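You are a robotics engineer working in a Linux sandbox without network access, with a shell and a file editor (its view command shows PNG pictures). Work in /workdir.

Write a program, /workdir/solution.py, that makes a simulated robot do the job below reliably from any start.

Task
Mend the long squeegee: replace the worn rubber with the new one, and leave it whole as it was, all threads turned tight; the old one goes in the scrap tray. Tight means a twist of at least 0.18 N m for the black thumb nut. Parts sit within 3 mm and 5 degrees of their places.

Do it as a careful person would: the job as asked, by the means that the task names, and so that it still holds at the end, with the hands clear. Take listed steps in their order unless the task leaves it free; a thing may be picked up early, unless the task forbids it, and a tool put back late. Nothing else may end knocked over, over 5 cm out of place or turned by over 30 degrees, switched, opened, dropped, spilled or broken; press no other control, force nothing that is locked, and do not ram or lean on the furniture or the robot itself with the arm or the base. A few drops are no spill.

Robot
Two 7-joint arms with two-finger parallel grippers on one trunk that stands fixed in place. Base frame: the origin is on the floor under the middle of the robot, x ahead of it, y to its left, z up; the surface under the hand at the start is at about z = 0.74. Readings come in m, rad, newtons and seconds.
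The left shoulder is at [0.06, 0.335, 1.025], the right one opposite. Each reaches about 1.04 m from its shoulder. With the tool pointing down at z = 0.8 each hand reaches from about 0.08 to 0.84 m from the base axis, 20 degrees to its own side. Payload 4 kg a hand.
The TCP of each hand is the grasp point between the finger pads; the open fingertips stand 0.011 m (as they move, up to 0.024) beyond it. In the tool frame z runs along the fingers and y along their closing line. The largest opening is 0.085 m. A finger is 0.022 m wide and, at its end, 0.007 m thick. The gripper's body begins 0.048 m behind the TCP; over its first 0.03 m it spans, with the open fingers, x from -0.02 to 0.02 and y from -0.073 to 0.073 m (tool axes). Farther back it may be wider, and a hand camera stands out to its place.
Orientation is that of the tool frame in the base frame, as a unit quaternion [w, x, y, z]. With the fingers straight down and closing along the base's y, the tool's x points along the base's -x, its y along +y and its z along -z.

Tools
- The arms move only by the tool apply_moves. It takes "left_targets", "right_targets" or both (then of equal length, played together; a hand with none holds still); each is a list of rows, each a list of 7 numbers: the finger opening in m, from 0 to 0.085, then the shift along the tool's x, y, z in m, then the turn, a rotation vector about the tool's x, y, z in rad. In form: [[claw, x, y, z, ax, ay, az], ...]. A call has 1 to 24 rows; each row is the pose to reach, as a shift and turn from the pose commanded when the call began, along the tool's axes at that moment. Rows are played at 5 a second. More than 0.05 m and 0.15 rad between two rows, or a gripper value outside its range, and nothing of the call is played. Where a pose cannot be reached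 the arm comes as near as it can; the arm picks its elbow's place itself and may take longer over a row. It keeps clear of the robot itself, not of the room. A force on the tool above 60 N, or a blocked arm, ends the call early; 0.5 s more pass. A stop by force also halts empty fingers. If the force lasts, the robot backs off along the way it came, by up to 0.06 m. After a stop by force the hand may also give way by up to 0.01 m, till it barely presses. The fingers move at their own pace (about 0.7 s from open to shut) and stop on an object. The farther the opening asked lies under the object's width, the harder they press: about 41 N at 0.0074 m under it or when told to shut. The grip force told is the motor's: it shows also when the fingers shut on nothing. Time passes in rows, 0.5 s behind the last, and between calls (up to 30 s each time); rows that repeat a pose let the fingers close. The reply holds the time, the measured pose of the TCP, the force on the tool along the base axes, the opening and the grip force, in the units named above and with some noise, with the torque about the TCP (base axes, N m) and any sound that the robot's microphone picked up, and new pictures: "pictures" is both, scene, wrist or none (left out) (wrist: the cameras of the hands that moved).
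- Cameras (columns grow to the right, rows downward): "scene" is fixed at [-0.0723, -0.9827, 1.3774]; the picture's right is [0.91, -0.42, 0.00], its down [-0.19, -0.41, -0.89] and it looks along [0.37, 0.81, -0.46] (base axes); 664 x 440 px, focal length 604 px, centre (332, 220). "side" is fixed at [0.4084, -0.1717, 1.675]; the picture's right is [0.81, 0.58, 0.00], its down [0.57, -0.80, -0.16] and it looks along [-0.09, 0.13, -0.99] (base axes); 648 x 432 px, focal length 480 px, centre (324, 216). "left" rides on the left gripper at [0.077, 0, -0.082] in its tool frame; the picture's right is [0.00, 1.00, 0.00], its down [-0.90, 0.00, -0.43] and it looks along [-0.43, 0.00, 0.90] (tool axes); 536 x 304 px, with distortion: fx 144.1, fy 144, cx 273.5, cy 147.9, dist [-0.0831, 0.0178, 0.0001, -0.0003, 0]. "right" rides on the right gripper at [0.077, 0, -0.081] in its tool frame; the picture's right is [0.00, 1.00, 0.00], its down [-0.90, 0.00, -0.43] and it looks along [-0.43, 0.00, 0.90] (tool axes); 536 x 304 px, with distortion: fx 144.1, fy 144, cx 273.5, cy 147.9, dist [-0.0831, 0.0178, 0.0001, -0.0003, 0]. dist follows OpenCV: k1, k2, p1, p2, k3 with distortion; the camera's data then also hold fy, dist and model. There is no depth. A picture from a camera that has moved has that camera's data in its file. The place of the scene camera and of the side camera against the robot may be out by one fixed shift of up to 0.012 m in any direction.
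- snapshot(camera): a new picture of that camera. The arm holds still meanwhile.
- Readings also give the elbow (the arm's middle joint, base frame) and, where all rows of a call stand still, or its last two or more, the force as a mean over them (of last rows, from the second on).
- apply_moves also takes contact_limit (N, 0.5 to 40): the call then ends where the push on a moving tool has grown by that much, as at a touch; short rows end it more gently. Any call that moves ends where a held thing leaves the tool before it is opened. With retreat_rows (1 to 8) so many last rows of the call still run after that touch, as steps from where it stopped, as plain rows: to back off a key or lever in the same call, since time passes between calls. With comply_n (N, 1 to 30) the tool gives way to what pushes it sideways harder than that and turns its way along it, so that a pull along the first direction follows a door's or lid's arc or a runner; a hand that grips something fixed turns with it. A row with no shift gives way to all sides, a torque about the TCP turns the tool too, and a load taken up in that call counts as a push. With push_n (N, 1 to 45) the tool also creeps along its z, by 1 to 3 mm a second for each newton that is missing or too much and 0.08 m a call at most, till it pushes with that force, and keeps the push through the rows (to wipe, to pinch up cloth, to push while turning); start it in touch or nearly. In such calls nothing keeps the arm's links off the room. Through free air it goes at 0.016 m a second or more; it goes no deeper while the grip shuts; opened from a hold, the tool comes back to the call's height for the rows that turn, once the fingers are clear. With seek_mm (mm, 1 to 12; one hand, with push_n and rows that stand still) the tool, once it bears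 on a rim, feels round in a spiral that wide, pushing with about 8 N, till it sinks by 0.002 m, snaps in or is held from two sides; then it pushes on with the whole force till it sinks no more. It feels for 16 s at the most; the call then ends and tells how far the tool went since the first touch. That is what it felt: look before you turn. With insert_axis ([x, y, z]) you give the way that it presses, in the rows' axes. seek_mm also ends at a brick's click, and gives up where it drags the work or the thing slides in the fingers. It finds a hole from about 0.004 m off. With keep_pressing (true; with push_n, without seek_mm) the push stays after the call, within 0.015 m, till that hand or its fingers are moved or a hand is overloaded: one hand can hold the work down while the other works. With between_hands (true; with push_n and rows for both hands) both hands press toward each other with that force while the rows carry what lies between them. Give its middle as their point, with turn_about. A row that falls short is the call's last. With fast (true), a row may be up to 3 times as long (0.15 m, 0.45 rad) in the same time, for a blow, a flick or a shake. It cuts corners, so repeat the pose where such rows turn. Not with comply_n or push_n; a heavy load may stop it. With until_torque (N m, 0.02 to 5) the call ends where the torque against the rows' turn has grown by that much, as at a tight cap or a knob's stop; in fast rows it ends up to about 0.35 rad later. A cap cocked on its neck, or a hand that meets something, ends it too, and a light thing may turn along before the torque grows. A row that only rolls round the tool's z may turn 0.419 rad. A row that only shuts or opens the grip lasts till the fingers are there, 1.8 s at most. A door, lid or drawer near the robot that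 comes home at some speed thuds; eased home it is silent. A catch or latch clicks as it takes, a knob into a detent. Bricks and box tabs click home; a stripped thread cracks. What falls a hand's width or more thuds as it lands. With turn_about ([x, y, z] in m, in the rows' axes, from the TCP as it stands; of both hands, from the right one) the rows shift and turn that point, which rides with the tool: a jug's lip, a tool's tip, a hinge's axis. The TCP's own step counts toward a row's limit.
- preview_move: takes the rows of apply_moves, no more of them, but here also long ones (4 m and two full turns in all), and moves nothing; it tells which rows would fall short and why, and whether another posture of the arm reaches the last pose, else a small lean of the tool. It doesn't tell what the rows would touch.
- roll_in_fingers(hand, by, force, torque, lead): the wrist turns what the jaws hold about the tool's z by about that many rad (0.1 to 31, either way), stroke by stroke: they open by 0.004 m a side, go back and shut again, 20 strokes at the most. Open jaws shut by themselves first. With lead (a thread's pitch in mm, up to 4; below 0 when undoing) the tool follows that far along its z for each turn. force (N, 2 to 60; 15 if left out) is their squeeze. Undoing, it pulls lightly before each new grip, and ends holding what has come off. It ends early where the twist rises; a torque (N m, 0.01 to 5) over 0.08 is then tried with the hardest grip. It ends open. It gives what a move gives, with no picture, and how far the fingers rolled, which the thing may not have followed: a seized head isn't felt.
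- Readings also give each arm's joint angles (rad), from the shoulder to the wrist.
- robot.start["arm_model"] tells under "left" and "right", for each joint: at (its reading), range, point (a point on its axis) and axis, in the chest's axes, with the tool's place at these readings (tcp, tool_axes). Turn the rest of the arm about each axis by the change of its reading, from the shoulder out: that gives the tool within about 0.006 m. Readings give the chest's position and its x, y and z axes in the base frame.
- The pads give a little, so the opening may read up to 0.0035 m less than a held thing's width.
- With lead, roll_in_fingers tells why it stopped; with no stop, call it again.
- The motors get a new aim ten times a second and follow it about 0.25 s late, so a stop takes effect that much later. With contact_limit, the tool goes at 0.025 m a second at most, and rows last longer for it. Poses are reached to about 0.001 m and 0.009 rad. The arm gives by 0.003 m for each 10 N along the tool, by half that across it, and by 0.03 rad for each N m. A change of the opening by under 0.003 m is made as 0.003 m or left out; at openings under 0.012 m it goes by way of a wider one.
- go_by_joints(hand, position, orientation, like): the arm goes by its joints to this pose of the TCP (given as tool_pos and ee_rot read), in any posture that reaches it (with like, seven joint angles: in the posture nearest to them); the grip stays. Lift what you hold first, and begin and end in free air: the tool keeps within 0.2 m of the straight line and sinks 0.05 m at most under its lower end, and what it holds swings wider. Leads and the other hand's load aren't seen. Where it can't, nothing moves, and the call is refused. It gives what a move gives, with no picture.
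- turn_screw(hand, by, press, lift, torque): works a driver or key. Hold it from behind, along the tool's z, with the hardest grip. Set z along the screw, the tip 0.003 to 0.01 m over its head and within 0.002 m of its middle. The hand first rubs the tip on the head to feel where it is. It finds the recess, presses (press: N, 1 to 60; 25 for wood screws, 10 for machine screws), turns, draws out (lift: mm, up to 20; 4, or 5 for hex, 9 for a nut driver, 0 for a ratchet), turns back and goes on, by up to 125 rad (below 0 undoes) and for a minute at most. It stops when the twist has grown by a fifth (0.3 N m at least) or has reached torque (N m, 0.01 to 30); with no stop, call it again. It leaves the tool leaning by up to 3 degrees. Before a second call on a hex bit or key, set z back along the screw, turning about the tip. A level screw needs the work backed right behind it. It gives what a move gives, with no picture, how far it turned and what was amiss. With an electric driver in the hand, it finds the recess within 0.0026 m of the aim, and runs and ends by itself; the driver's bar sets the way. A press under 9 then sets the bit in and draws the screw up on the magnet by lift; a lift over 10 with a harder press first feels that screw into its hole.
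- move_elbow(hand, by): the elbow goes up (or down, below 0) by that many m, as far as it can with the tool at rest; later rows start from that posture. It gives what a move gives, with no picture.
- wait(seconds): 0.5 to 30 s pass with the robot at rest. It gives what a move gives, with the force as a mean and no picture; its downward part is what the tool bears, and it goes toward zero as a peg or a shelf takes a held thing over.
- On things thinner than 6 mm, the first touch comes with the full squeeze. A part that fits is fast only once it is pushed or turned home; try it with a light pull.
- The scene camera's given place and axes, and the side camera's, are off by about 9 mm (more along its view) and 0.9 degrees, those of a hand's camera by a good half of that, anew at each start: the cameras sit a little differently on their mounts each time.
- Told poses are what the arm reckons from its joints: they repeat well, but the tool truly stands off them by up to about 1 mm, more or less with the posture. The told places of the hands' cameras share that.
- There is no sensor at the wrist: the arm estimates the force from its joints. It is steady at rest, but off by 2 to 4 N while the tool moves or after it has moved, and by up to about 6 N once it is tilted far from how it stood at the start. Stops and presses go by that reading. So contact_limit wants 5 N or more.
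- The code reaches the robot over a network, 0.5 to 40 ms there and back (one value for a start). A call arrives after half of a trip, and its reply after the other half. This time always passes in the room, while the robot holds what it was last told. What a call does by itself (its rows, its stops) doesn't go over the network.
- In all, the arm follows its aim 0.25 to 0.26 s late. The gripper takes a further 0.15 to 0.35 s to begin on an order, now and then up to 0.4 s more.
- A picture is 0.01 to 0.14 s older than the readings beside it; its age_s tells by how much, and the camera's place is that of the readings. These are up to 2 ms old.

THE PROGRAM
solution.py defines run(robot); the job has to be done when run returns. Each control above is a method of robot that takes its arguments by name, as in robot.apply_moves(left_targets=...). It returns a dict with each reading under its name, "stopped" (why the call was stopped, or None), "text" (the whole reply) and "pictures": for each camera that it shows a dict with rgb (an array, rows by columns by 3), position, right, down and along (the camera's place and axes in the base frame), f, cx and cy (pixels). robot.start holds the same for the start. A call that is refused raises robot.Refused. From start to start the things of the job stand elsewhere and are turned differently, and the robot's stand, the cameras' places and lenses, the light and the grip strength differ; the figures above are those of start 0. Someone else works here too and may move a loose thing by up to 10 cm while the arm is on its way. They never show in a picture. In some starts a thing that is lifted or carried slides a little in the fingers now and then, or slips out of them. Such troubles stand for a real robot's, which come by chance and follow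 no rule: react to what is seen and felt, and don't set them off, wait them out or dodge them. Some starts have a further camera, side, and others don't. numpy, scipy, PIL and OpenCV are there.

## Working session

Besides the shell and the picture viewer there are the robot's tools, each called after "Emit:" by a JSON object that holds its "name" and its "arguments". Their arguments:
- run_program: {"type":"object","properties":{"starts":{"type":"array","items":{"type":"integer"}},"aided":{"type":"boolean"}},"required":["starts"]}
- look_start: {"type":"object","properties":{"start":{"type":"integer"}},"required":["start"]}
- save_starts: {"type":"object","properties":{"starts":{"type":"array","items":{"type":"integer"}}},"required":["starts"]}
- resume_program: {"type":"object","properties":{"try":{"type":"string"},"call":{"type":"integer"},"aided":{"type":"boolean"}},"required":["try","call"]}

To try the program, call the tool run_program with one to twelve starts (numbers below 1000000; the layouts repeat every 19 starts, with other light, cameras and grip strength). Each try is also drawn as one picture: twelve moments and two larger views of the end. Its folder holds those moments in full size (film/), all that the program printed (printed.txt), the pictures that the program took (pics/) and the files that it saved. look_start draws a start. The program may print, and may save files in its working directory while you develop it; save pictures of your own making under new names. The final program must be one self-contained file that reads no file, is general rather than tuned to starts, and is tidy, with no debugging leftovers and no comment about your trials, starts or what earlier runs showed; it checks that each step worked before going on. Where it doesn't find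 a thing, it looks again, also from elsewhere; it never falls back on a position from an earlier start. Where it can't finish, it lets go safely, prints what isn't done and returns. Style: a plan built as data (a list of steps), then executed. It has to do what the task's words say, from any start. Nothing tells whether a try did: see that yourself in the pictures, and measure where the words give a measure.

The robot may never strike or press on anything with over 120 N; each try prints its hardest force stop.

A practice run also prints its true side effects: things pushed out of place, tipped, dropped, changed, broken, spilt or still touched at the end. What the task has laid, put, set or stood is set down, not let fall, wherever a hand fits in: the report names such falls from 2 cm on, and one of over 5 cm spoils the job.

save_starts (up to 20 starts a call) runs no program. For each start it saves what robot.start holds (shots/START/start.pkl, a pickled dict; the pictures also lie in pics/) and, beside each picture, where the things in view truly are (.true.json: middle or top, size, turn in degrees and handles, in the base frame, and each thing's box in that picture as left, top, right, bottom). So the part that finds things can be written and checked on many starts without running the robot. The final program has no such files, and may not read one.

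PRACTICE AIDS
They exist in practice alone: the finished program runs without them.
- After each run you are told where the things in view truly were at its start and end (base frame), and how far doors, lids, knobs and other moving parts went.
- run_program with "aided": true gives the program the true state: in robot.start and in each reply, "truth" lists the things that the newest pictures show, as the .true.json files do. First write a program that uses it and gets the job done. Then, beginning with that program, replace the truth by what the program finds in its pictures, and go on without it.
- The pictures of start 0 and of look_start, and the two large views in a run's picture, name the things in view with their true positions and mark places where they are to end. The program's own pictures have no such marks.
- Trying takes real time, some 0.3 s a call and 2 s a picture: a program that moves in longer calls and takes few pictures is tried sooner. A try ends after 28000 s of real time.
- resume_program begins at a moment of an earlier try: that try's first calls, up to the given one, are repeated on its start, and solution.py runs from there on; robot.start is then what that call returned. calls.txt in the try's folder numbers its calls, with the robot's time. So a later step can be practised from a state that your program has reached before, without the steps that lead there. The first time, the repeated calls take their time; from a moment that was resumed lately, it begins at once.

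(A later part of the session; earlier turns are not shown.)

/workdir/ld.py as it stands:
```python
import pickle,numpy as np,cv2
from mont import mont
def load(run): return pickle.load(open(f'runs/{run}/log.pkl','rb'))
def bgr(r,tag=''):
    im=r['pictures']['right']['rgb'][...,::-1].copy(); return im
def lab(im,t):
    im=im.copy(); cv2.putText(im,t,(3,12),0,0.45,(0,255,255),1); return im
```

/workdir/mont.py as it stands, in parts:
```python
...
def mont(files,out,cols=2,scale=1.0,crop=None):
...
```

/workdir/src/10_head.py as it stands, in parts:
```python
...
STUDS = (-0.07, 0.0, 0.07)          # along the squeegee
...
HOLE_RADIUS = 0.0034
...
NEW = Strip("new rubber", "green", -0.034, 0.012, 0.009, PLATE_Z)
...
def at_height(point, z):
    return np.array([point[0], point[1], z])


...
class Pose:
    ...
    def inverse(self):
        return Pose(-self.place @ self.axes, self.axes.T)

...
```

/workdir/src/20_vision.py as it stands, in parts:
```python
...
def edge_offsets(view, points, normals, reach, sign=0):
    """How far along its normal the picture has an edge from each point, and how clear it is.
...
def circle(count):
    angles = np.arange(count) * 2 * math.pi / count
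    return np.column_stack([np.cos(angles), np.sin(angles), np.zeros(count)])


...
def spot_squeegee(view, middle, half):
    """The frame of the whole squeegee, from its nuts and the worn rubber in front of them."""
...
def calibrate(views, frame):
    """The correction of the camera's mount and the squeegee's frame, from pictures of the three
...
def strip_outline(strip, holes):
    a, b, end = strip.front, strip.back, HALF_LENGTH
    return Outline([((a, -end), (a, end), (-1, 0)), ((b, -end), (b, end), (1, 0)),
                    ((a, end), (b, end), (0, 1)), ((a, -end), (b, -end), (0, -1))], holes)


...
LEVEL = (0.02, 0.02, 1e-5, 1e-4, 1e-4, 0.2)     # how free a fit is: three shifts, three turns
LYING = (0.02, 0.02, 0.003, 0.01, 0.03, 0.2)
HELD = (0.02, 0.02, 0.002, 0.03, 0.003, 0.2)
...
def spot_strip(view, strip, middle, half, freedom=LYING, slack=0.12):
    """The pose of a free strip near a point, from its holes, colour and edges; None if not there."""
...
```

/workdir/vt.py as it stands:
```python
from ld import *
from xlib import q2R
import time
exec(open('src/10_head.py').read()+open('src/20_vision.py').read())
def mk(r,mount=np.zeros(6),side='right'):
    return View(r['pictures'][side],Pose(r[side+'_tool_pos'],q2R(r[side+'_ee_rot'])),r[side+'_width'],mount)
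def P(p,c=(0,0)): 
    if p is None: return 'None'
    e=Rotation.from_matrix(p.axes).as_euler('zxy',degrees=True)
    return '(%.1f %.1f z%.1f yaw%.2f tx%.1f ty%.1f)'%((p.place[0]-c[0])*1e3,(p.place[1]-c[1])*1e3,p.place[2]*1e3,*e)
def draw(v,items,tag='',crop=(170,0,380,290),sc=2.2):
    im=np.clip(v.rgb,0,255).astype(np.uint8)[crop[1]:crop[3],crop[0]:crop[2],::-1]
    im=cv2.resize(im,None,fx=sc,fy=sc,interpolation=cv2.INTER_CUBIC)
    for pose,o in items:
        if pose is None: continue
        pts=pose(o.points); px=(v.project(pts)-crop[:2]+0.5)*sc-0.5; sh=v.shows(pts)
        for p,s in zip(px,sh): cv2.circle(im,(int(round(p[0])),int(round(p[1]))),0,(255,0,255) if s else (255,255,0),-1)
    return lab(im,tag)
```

```bash
cd /workdir && sed -n '/^def run/,$p' runs/007_start0/solution.py | head -120; cat > t7.py <<'EOF'
from vt import *
ims=[]
for s,c in ((0,(.48,-.06)),(14,(.43,.09)),(16,(.48,-.06)),(9,(.53,-.01)),(5,(.48,-.06))):
    L=load(f'007_start{s}'); v=mk(L[0][1])
    f=spot_squeegee(v,[0.47,0,0],0.3)
    m,f,miss=calibrate([mk(r) for t,r in L[1:6]],f)
    print('==',s)
    for i in (28,29,30,31,32,33):
        v=mk(L[i][1],m); t=[t for t in L[i][1]['truth'] if t['name']=='new rubber']
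        z=0.749 if i<30 else v.tool.place[2]-0.013
        p=spot_strip(v,NEW,at_height(v.tool.place,z),0.11,HELD if i>=30 else LYING)
        print('  ',i,P(Pose(p([-0.011,0,-0.0045]),p.axes)) if p else None, P(v.tool.inverse()@p@Pose([0,0,0],np.eye(3))) if 0 else '', t and (t[0]['centre'],t[0]['yaw'],t[0]['tilt'],t[0]['size']), np.round(v.tool.place,4))
        if i==33 and s in(0,14,5): ims.append(draw(v,[(p,strip_outline(NEW,True))],'new',crop=(215,30,335,270),sc=4.5))
mont(ims,'v/a.png',3)
EOF
python3 t7.py
```

```text
def run(robot):
    try: run2(robot)
    finally: print('.'*2100)
def run2(robot):
    t0=time.time(); print('wall',t0)
    tr=robot.start['truth']
    nuts=sorted([t['centre'] for t in find(tr,'black thumb nut')],key=lambda c:c[1])
    A=Arm(robot,'right'); L=Arm(robot,'left')
    L.go([0.36,0.52,1.0])
    c=np.array(nuts[1]); c[2]=0
    log=[]
    def pic(tag,*a,**k):
        A.go(*a,hold=1,pictures='wrist',**k)
        log.append((tag,{k:v for k,v in A.last.items() if k!='text'})); pickle.dump(log,open('log.pkl','wb'))
    def true(name):
        for cam in ('side','scene','right'):
            t=find(robot.snapshot(camera=cam)['truth'],name)
            if t: return t[0]
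    pic('survey',c+[-0.06,0,0.99],0)
    pic('cal',c+[0.03,0,0.83],0)
    pic('cal',c+[0,-0.03,0.82],-90)
    pic('cal',c+[-0.03,0,0.83],-180)
    pic('cal',c+[0,0.03,0.82],-270)
    pic('cal',c+[0,0,0.90],-270)
    for i,dy in enumerate((-0.07,0.0,0.07)):
        n=c+[0,dy,0]
        if i: A.go(yaw=-150)
        pic('overnut',n+[0,0,0.83],-290,w=0.036)
        A.go(n+[0,0,0.8035],-290,hold=1)
        for k in range(6):
            twist(A,340,0.00095,0.0,pre=0.0,post=0.036)
            twist(A,-340,0,0.036)
        twist(A,340,0.0012,0.0,pre=0.0)
        pic('nutlift',A.cp+[0,0,0.012]); A.show('lift')
        p=c+[-0.02+0.045*i,-0.175,0]
        A.go(p+[0,0,0.825],0); A.go(p+[0,0,0.775],0)
        A.go(p+[0,0,0.755],0,step=0.002,contact_limit=6); A.show('parked')
        A.go(w=0.04); pic('parked',p+[0,0,0.83],0)
    tell(robot,'nut','bar','squee','rubber')
    pic('bar',c+[0,0,0.83],-90,w=0.036)
    A.go(c+[0,0,0.7945],hold=1); A.go(w=0); A.show('bargrip')
    pic('barheld0')
    A.go(c+[0,0,0.815],step=0.003); A.show('barup'); pic('barheld1')
    tell(robot,'bar','squee','rubber')
    pic('barheld2',c+[0.058,0,0.815])
    A.go(c+[0.058,0,0.78],step=0.002,contact_limit=6); A.show('bar on handle')
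    A.go(w=0.036); A.go(c+[0.058,0,0.83])
    pic('worn',c+[-0.011,0,0.83],-90,w=0.058)
    tell(robot,'bar','squee','rubber')
    A.go(c+[-0.011,0,0.7845],hold=1,contact_limit=10); A.show('worn down'); A.go(w=0); A.show('worngrip')
    pic('wornheld0')
    A.go(c+[-0.011,0,0.815],step=0.003); A.show('wornup'); pic('wornheld1')
    tell(robot,'bar','squee','rubber')
    t=true('scrap tray') or true('scrap'); print(t)
    p=np.array(t.get('centre',t.get('top'))); p[2]=0
    pic('tray',p+[0,0,0.815],t['yaw'])
    A.go(p+[0,0,0.775]); A.go(p+[0,0,0.755],step=0.002,contact_limit=6); A.show('in tray')
    A.go(w=0.054); pic('intray',p+[0,0,0.83])
    pic('studs',c+[-0.011,0,0.815],-90)
    pic('studs',c+[-0.04,0,0.815],-90)
    pic('studs',c+[0,0,0.815],0)
    pic('studs',c+[0.06,0,0.815],0)
    tell(robot,'bar','squee','rubber','tray')
    t=true('new rubber'); p=np.array(t['centre']); p[2]=0
    y0=(t['yaw']+90+180)%360-180
    if y0>90: y0-=360; 
    A.go(yaw=-90)
    pic('new',p+[0,0,0.85],y0-90,w=0.06); A.show('new')
    t=true('new rubber'); print(t); p=np.array(t['centre']); p[2]=0
    pic('new',p+[0,0,0.80],y0-90)
    A.go(p+[0,0,0.762],contact_limit=10,hold=1); A.show('new down'); A.go(w=0); A.show('newgrip')
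    pic('newheld0')
    A.go(p+[0,0,0.82]); pic('newheld1'); A.show('newup')
    pic('newheld2',c+[-0.05,0,0.82],-90)
    pic('newheld3',c+[-0.011,0,0.815],-90)
    tell(robot,'bar','squee','rubber','tray','nut')
    print('real',time.time()-t0)
== 0
   28 (339.6 86.2 z743.7 yaw-5.78 tx-0.3 ty0.1)  ([0.341, 0.087, 0.744], -96.0, 0, [0.2, 0.046, 0.009]) [0.3405 0.0868 0.8496]
   29 (339.9 86.7 z744.1 yaw-5.78 tx-0.1 ty-0.7)  ([0.341, 0.087, 0.744], -96.0, 0, [0.2, 0.046, 0.009]) [0.3408 0.0868 0.7998]
   30 (341.1 86.2 z742.4 yaw-5.56 tx-1.6 ty0.1)  ([0.342, 0.086, 0.745], -96.0, 0, [0.2, 0.046, 0.009]) [0.3411 0.0864 0.7623]
   31 (340.7 87.7 z799.9 yaw-5.69 tx-2.0 ty0.2)  ([0.342, 0.087, 0.802], -96.0, 0, [0.2, 0.046, 0.009]) [0.3409 0.0871 0.8199]
   32 (431.0 -60.6 z803.6 yaw-0.60 tx0.3 ty0.0)  ([0.431, -0.06, 0.802], -90.0, 0, [0.2, 0.046, 0.009]) [ 0.4301 -0.0599  0.8203]
   33 (469.0 -59.0 z794.2 yaw-0.08 tx-2.3 ty-0.0)  ([0.47, -0.06, 0.797], -90.0, 0, [0.2, 0.046, 0.009]) [ 0.4687 -0.0601  0.815 ]
== 14
   28 (327.5 255.2 z743.7 yaw-6.20 tx0.1 ty0.0)  ([0.327, 0.255, 0.744], -97.0, 0, [0.2, 0.046, 0.009]) [0.3267 0.2543 0.8507]
   29 (327.5 255.0 z744.0 yaw-6.25 tx-0.0 ty0.2)  ([0.327, 0.255, 0.744], -97.0, 0, [0.2, 0.046, 0.009]) [0.3271 0.2553 0.7993]
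   30 (327.3 254.8 z742.3 yaw-6.26 tx-1.5 ty0.1)  ([0.327, 0.255, 0.745], -97.0, 0, [0.2, 0.046, 0.009]) [0.3273 0.2548 0.7626]
   31 (326.7 256.2 z800.1 yaw-6.37 tx-1.7 ty0.2)  ([0.326, 0.255, 0.802], -97.0, 0, [0.2, 0.046, 0.009]) [0.3267 0.2551 0.8202]
   32 (380.2 90.0 z801.3 yaw0.36 tx-1.1 ty-0.1)  ([0.38, 0.09, 0.802], -90.0, 0, [0.2, 0.046, 0.009]) [0.3799 0.0895 0.8205]
   33 (419.2 91.4 z794.5 yaw0.54 tx-1.9 ty-0.0)  ([0.419, 0.09, 0.797], -90.0, 0, [0.2, 0.046, 0.009]) [0.4193 0.0899 0.8149]
== 16
   28 (452.5 161.4 z744.3 yaw-104.43 tx-0.0 ty0.2)  ([0.453, 0.161, 0.744], 166.0, 0, [0.2, 0.046, 0.009]) [0.4528 0.1616 0.8498]
   29 (452.9 161.3 z744.4 yaw-104.48 tx-0.4 ty0.3)  ([0.453, 0.161, 0.744], 166.0, 0, [0.2, 0.046, 0.009]) [0.4526 0.1601 0.7994]
   30 (452.4 161.8 z742.4 yaw-104.61 tx0.4 ty1.7)  ([0.453, 0.161, 0.745], 166.0, 0, [0.2, 0.046, 0.009]) [0.4527 0.1614 0.7626]
   31 (453.8 161.5 z799.9 yaw-104.62 tx0.5 ty1.9)  ([0.453, 0.161, 0.802], 166.0, 0, [0.2, 0.046, 0.009]) [0.4531 0.1608 0.8199]
   32 (429.9 -60.3 z799.9 yaw-0.49 tx-1.7 ty-0.0)  ([0.431, -0.061, 0.801], -90.0, 0, [0.2, 0.046, 0.009]) [ 0.4305 -0.0605  0.8192]
   33 (469.6 -59.5 z793.7 yaw-0.71 tx-2.1 ty-0.0)  ([0.471, -0.06, 0.796], -90.0, 0, [0.2, 0.046, 0.009]) [ 0.4701 -0.0601  0.8139]
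== 9
   28 (370.8 104.0 z743.1 yaw-172.68 tx0.1 ty0.1)  ([0.37, 0.104, 0.744], 97.0, 0, [0.2, 0.046, 0.009]) [0.3702 0.1044 0.8499]
   29 (370.3 104.5 z743.5 yaw-172.66 tx0.1 ty0.0)  ([0.37, 0.104, 0.744], 97.0, 0, [0.2, 0.046, 0.009]) [0.3703 0.1039 0.7994]
   30 (369.6 104.6 z741.6 yaw-172.63 tx1.3 ty0.2)  ([0.37, 0.104, 0.745], 97.0, 0, [0.2, 0.046, 0.009]) [0.37   0.1036 0.7622]
   31 (370.2 104.0 z799.8 yaw-172.78 tx1.5 ty0.2)  ([0.37, 0.104, 0.802], 97.0, 0, [0.2, 0.046, 0.009]) [0.37   0.1038 0.82  ]
   32 (482.1 -11.4 z802.7 yaw-0.17 tx1.7 ty0.0)  ([0.48, -0.01, 0.802], -90.0, 0, [0.2, 0.046, 0.009]) [ 0.4802 -0.0097  0.8192]
   33 (519.0 -9.6 z793.8 yaw0.40 tx-1.0 ty-0.0)  ([0.519, -0.011, 0.798], -90.0, 0, [0.2, 0.046, 0.009]) [ 0.5188 -0.01    0.8148]
== 5
   28 (380.5 151.3 z744.2 yaw-173.26 tx0.5 ty-0.9)  ([0.381, 0.149, 0.744], 96.0, 0, [0.2, 0.046, 0.009]) [0.3805 0.1497 0.8499]
   29 (380.4 150.8 z744.0 yaw-173.30 tx0.5 ty0.2)  ([0.381, 0.149, 0.744], 96.0, 0, [0.2, 0.046, 0.009]) [0.3809 0.1493 0.7998]
   30 (380.8 150.7 z743.0 yaw-173.57 tx1.6 ty0.2)  ([0.381, 0.15, 0.745], 96.0, 0, [0.2, 0.046, 0.009]) [0.3813 0.1488 0.7626]
   31 None  ([0.381, 0.15, 0.802], 96.0, 0, [0.2, 0.046, 0.009]) [0.3806 0.1495 0.8198]
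   32 (431.3 -62.1 z801.6 yaw-0.06 tx0.4 ty-0.0)  ([0.43, -0.063, 0.801], -90.0, 0, [0.2, 0.046, 0.009]) [ 0.4303 -0.0601  0.8196]
   33 (469.4 -62.7 z794.1 yaw0.70 tx-2.3 ty-0.0)  ([0.469, -0.063, 0.796], -90.0, 0, [0.2, 0.046, 0.009]) [ 0.4692 -0.0603  0.8147]
```

View /workdir/v/a.png

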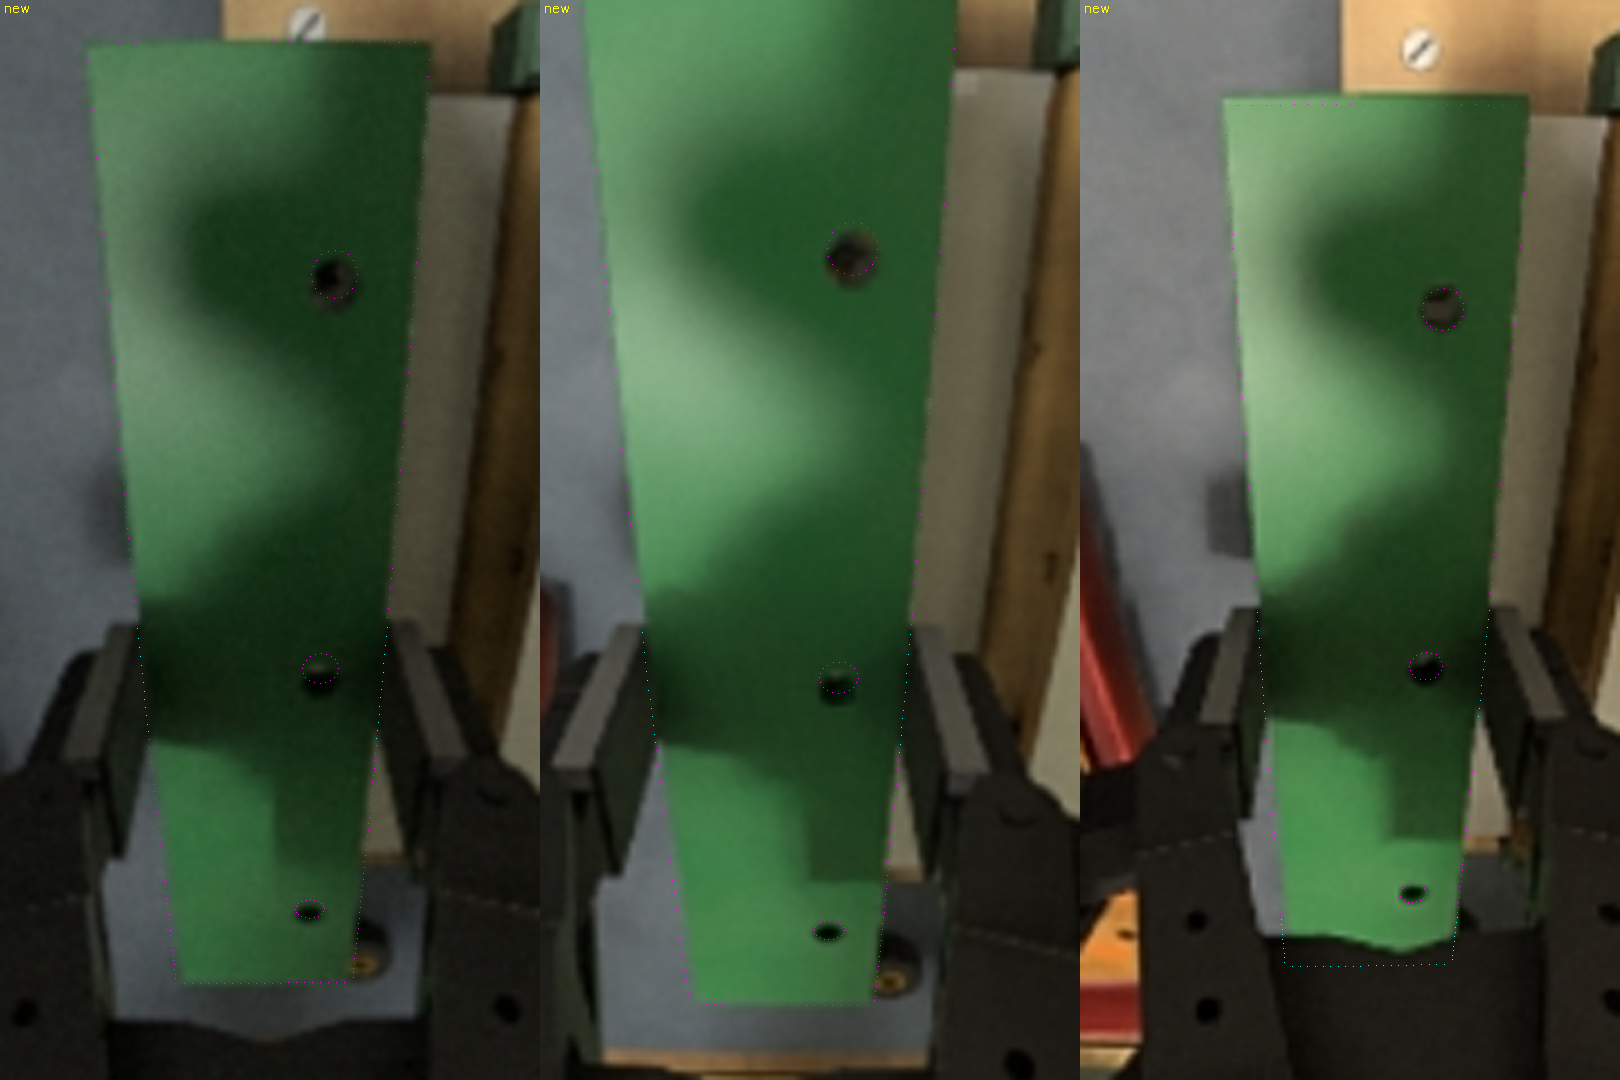

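```bash
cd /workdir && cat > t8.py <<'EOF'
from vt import *
np.set_printoptions(precision=1,suppress=True,linewidth=200)
for s in (0,14,16,9):
    L=load(f'007_start{s}'); v=mk(L[0][1])
    f=spot_squeegee(v,[0.47,0,0],0.3)
    m,f,miss=calibrate([mk(r) for t,r in L[1:6]],f)
    print('==',s)
    v=mk(L[29][1],m); p=spot_strip(v,NEW,at_height(v.tool.place,0.749),0.11,LEVEL)
    for i in (29,30):
        v=mk(L[i][1],m)
        ys=np.linspace(-0.095,0.095,14)
        out=[]
        for x,n in ((-0.034,-1),(0.012,1)):
            pts=p(np.column_stack([np.full(14,x),ys,np.zeros(14)])); o,w=edge_offsets(v,pts,np.tile(p.axes[:,0]*n,(14,1)),0.003)
            print('  ',i,x,np.where(w>0.2,o*1e3,np.nan))
        xs=np.linspace(-0.03,0.008,5)
        for y in (-0.1,0.1):
            pts=p(np.column_stack([xs,np.full(5,y),np.zeros(5)])); o,w=edge_offsets(v,pts,np.tile(p.axes[:,1]*np.sign(y),(5,1)),0.003)
            print('   end',y,np.where(w>0.2,o*1e3,np.nan),end='')
        print()
        for y in STUDS:
            c=circle(8); pts=p(c*HOLE_RADIUS+[0,y,0]); o,w=edge_offsets(v,pts,c@p.axes.T,0.0025,1)
            print('   hole',y,np.where(w>0.2,o*1e3,np.nan),end='')
        print()
EOF
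python3 t8.py
```

```text
== 0
   29 -0.034 [-0.1  0.3 -0.6 -0.3 -0.1  0.1  0.1  0.   0.1  0.  -0.1 -0.3  0.1 -0.2]
   29 0.012 [-0.1  0.3 -0.4  0.1 -0.7 -0.2 -0.2  0.1  0.2  0.3  0.2  0.  -0.1 -0. ]
   end -0.1 [ 1.4 -0.6  1.4 -0.4 -0.3]   end 0.1 [-0.6  0.1 -0.   0.1 -0.1]
   hole -0.07 [-0.6 -0.6 -0.9  0.   0.3 -0.1 -0.2  0.6]   hole 0.0 [-0.4  0.2  0.   0.1 -0.  -0.  -0.3  0. ]   hole 0.07 [-0.1 -0.1 -0.  -0.5 -0.4  0.1 -0.3 -0.3]
   30 -0.034 [-2.  -1.9 -1.8 -1.9 -2.   nan  nan  nan -2.  -2.4 -1.9 -2.5 -2.  -2.1]
   30 0.012 [ 0.4  0.5  0.5  0.5  0.5  0.7  nan  nan  0.3  0.2 -0.3  0.   0.1 -0.2]
   end -0.1 [ 1.8  1.5  1.4  1.6 -0.1]   end 0.1 [-0.4 -0.2 -0.5 -0.4 -0.6]
   hole -0.07 [-0.2 -0.5 -1.4 -1.7 -2.1 -0.4  0.3  1.3]   hole 0.0 [ 0.3 -0.3 -0.2 -0.4 -1.4 -0.5 -0.2  0.7]   hole 0.07 [ 0.4  0.   0.  -0.5 -0.8 -0.5 -0.1  0.2]
== 14
   29 -0.034 [ 0.5 -0.4 -0.1 -0.   0.   0.   0.1  0.  -0.2 -0.5 -0.6 -0.7 -0.3  0.2]
   29 0.012 [-0.1  0.4 -0.1  0.   0.4 -0.5 -0.2  0.1 -0.2 -0.2 -0.1 -0.  -0.1 -0.3]
   end -0.1 [-0.3 -0.6 -0.7 -0.8 -0.9]   end 0.1 [-0.1 -0.2 -0.1 -0.1 -0. ]
   hole -0.07 [-0.4 -0.4 -0.   0.6 -0.3 -0.8 -1.  -0.5]   hole 0.0 [-0.2 -0.4  0.3  0.2 -0.3 -0.6 -0.  -0.4]   hole 0.07 [-0.2 -0.1 -0.2 -0.1 -0.2 -0.  -0.1 -0.1]
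   30 -0.034 [-1.1 -1.2 -0.5 -0.8 -1.1  nan  nan  nan -1.2 -1.4 -1.4 -1.4 -1.1 -1.1]
   30 0.012 [-1.4 -0.9 -1.  -1.1 -1.1 -0.9  nan  nan -0.8 -1.1 -1.  -1.  -1.  -1.2]
   end -0.1 [-0.4 -0.6  1.2  1.   0.9]   end 0.1 [-0.2 -0.2 -0.2 -0.1 -0.1]
   hole -0.07 [-0.6 -1.  -0.5 -0.3 -0.1 -0.3  0.4 -0.6]   hole 0.0 [-1.  -0.5 -0.4  0.4  0.2  0.3 -0.  -0.4]   hole 0.07 [-0.9 -0.7 -0.   0.1  0.5  0.2  0.4 -0.5]
== 16
   29 -0.034 [-0.   0.5  1.1  0.3 -0.5 -0.2  0.2  0.3  0.7  0.6  0.6 -0.1 -0.2 -0.1]
   29 0.012 [-0.  -0.8 -0.3  0.   0.3 -0.5 -0.3 -0.2 -0.1 -0.1  0.   0.  -0.1 -0.1]
   end -0.1 [-0.1 -0.2 -0.4 -0.3  1.5]   end 0.1 [ 0.3  0.1 -0.1 -0.3 -0.7]
   hole -0.07 [ 0.4 -0.2 -1.  -1.  -0.4  0.7 -0.5  0.1]   hole 0.0 [-0.1 -0.1 -0.5 -0.  -0.1 -0.3  0.2 -0.2]   hole 0.07 [ 0.  -0.   0.5 -0.1 -0.2 -0.4 -0.6 -1.2]
   30 -0.034 [ nan -0.3 -0.1 -0.1 -1.  -0.5  nan  nan -0.8 -1.2 -1.5 -1.1 -0.9 -1.1]
   30 0.012 [ nan -1.4 -1.4 -1.3 -1.4  nan  nan  nan -1.5 -1.3 -0.8 -1.  -1.4 -1.4]
   end -0.1 [nan nan nan nan nan]   end 0.1 [-0.6 -0.7 -0.7 -0.5 -0.5]
   hole -0.07 [-1.3 -1.  -1.6 -1.   0.3  0.2  0.2 -0.4]   hole 0.0 [-0.9 -1.2 -1.1 -0.4  0.5  0.5 -0.1 -0.5]   hole 0.07 [-0.8 -0.9 -0.3 -0.1  0.4  0.6 -0.5 -0.5]
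== 9
   29 -0.034 [-0.3 -0.   0.5 -0.5 -0.3 -0.3 -0.1  0.  -0.2 -0.2  0.5  0.3  0.1 -0.3]
   29 0.012 [-0.4  0.2 -0.5 -0.1  0.  -0.6 -0.2  0.  -0.1 -0.   0.1  0.2  0.1  0. ]
   end -0.1 [-0.7 -0.9 -1.  -1.1 -1. ]   end 0.1 [-0.4 -0.6 -0.7 -0.5 -0.3]
   hole -0.07 [-0.7  0.1  0.5  0.1 -0.8 -0.2 -0.1 -0.3]   hole 0.0 [-0.6  0.4 -0.5  0.1  0.3 -0.7 -0.3 -0.7]   hole 0.07 [-0.2  0.2 -0.1  0.3  0.3 -0.2 -0.3 -0.1]
   30 -0.034 [-1.3 -1.2 -1.6 -1.5 -1.6 -1.9 -2.4  nan -1.9 -1.7 -1.6 -1.8 -1.9 -2.3]
   30 0.012 [-1.  -0.7 -0.6 -0.6 -0.5  nan  nan  nan -0.2 -0.5 -0.2 -0.3 -0.3 -0.4]
   end -0.1 [nan nan nan nan nan]   end 0.1 [-0.5 -0.5 -0.6 -0.6 -0.4]
   hole -0.07 [-0.3 -0.6  0.3 -0.2 -1.1 -0.4 -0.1 -0.2]   hole 0.0 [ 0.4 -0.1  0.3 -0.3 -0.6  0.2  0.3  0.2]   hole 0.07 [ 0.5  0.3 -0.1 -0.2 -0.2 -0.2  0.5  0.4]
```

```bash
cd /workdir && ls runs; grep -v '^\.\.\.' runs/008*/printed.txt | cut -c1-200 | head -40
```

```text
002_start0
003_start0
004_start0
005_start0
005_start8
006_start0
007_start0
007_start14
007_start16
007_start2
007_start5
007_start9
008_start0
(0, 0, 0) from [0.000e+00 5.000e-01 8.135e+02] to [ 0.000e+00 -2.000e-01  8.015e+02] dF [ 0.1 -0.5 -0.5] False
   TRUE [('new r', [0.47, -0.061, 0.783], -90.0, 0), ('long ', [0.513, -0.06, 0.768], -90.0, 0)]
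(-1, 0, 0) from [-1.100e+00 -5.000e-01  8.135e+02] to [-7.000e-01  0.000e+00  8.007e+02] dF [ 1.  -0.5  2.3] False
   TRUE [('new r', [0.469, -0.06, 0.783], -90.0, 0), ('long ', [0.513, -0.06, 0.768], -90.0, 0)]
(-2, 0, 0) from [-2.10e+00 -1.00e-01  8.13e+02] to [-1.600e+00 -3.000e-01  8.015e+02] dF [0.6 1.8 1.3] False
   TRUE [('new r', [0.468, -0.061, 0.783], -90.0, 0), ('long ', [0.512, -0.06, 0.768], -90.0, 0)]
(1, 0, 0) from [  1.1   1.1 813.6] to [ 1.100e+00 -1.000e-01  8.105e+02] dF [ 1.3 -2.   1.6] True
   TRUE [('new r', [0.471, -0.061, 0.792], -90.0, 0), ('long ', [0.512, -0.06, 0.768], -90.0, 0)]
(-0.5, 1, 0) from [-4.000e-01  1.400e+00  8.133e+02] to [-4.000e-01  6.000e-01  8.011e+02] dF [ 0.8 -0.3  1.8] False
   TRUE [('new r', [0.469, -0.06, 0.783], -90.0, 0), ('long ', [0.513, -0.06, 0.768], -90.0, 0)]
(-0.5, -1, 0) from [-3.000e-01 -8.000e-01  8.138e+02] to [-9.000e-01 -6.000e-01  8.015e+02] dF [0.8 0.1 0.2] False
   TRUE [('new r', [0.469, -0.061, 0.784], -90.0, 0), ('long ', [0.513, -0.06, 0.768], -90.0, 0)]
(-0.5, 2, 0) from [ -0.9   2.2 813.2] to [-2.000e-01  2.000e+00  8.106e+02] dF [-1.4 -0.4  3.4] True
   TRUE [('new r', [0.47, -0.058, 0.792], -90.0, 0), ('long ', [0.513, -0.06, 0.768], -90.0, 0)]
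(-0.5, -2, 0) from [-3.000e-01 -2.600e+00  8.138e+02] to [ 2.000e-01 -2.000e+00  8.105e+02] dF [0.  1.2 0. ] True
   TRUE [('new r', [0.47, -0.062, 0.792], -90.0, 0), ('long ', [0.513, -0.06, 0.768], -90.0, 0)]
(-0.5, 0, 1) from [ -1.    0.  813.4] to [-3.000e-01  0.000e+00  8.092e+02] dF [-1.1 -0.1  1.1] True
   TRUE [('new r', [0.47, -0.061, 0.791], -89.0, 1), ('long ', [0.513, -0.06, 0.768], -90.0, 0)]
(-0.5, 0, -1) from [-6.000e-01  0.000e+00  8.135e+02] to [1.000e-01 6.000e-01 8.108e+02] dF [0.3 1.7 1.6] True
   TRUE [('new r', [0.47, -0.06, 0.793], -91.0, 0), ('long ', [0.513, -0.06, 0.768], -90.0, 0)]
(-3, 0, 0) from [-3.000e+00 -1.000e-01  8.135e+02] to [-2.900e+00 -4.000e-01  8.104e+02] dF [-0.8  0.3  2.8] True
   TRUE [('new r', [0.467, -0.061, 0.792], -90.0, 0), ('long ', [0.513, -0.06, 0.768], -90.0, 0)]
(2, 0, 0) from [ 2.000e+00 -1.000e-01  8.133e+02] to [ 1.700e+00 -4.000e-01  8.103e+02] dF [-1.5  0.6  3.1] True
   TRUE [('new r', [0.472, -0.061, 0.792], -90.0, 0), ('long ', [0.513, -0.06, 0.768], -90.0, 0)]
(-0.5, 3, 0) from [-4.000e-01  2.700e+00  8.137e+02] to [-3.000e-01  3.500e+00  8.103e+02] dF [ 0.6  1.6 -0.3] True
   TRUE [('new r', [0.47, -0.057, 0.792], -90.0, 0), ('long ', [0.513, -0.06, 0.768], -90.0, 0)]
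```

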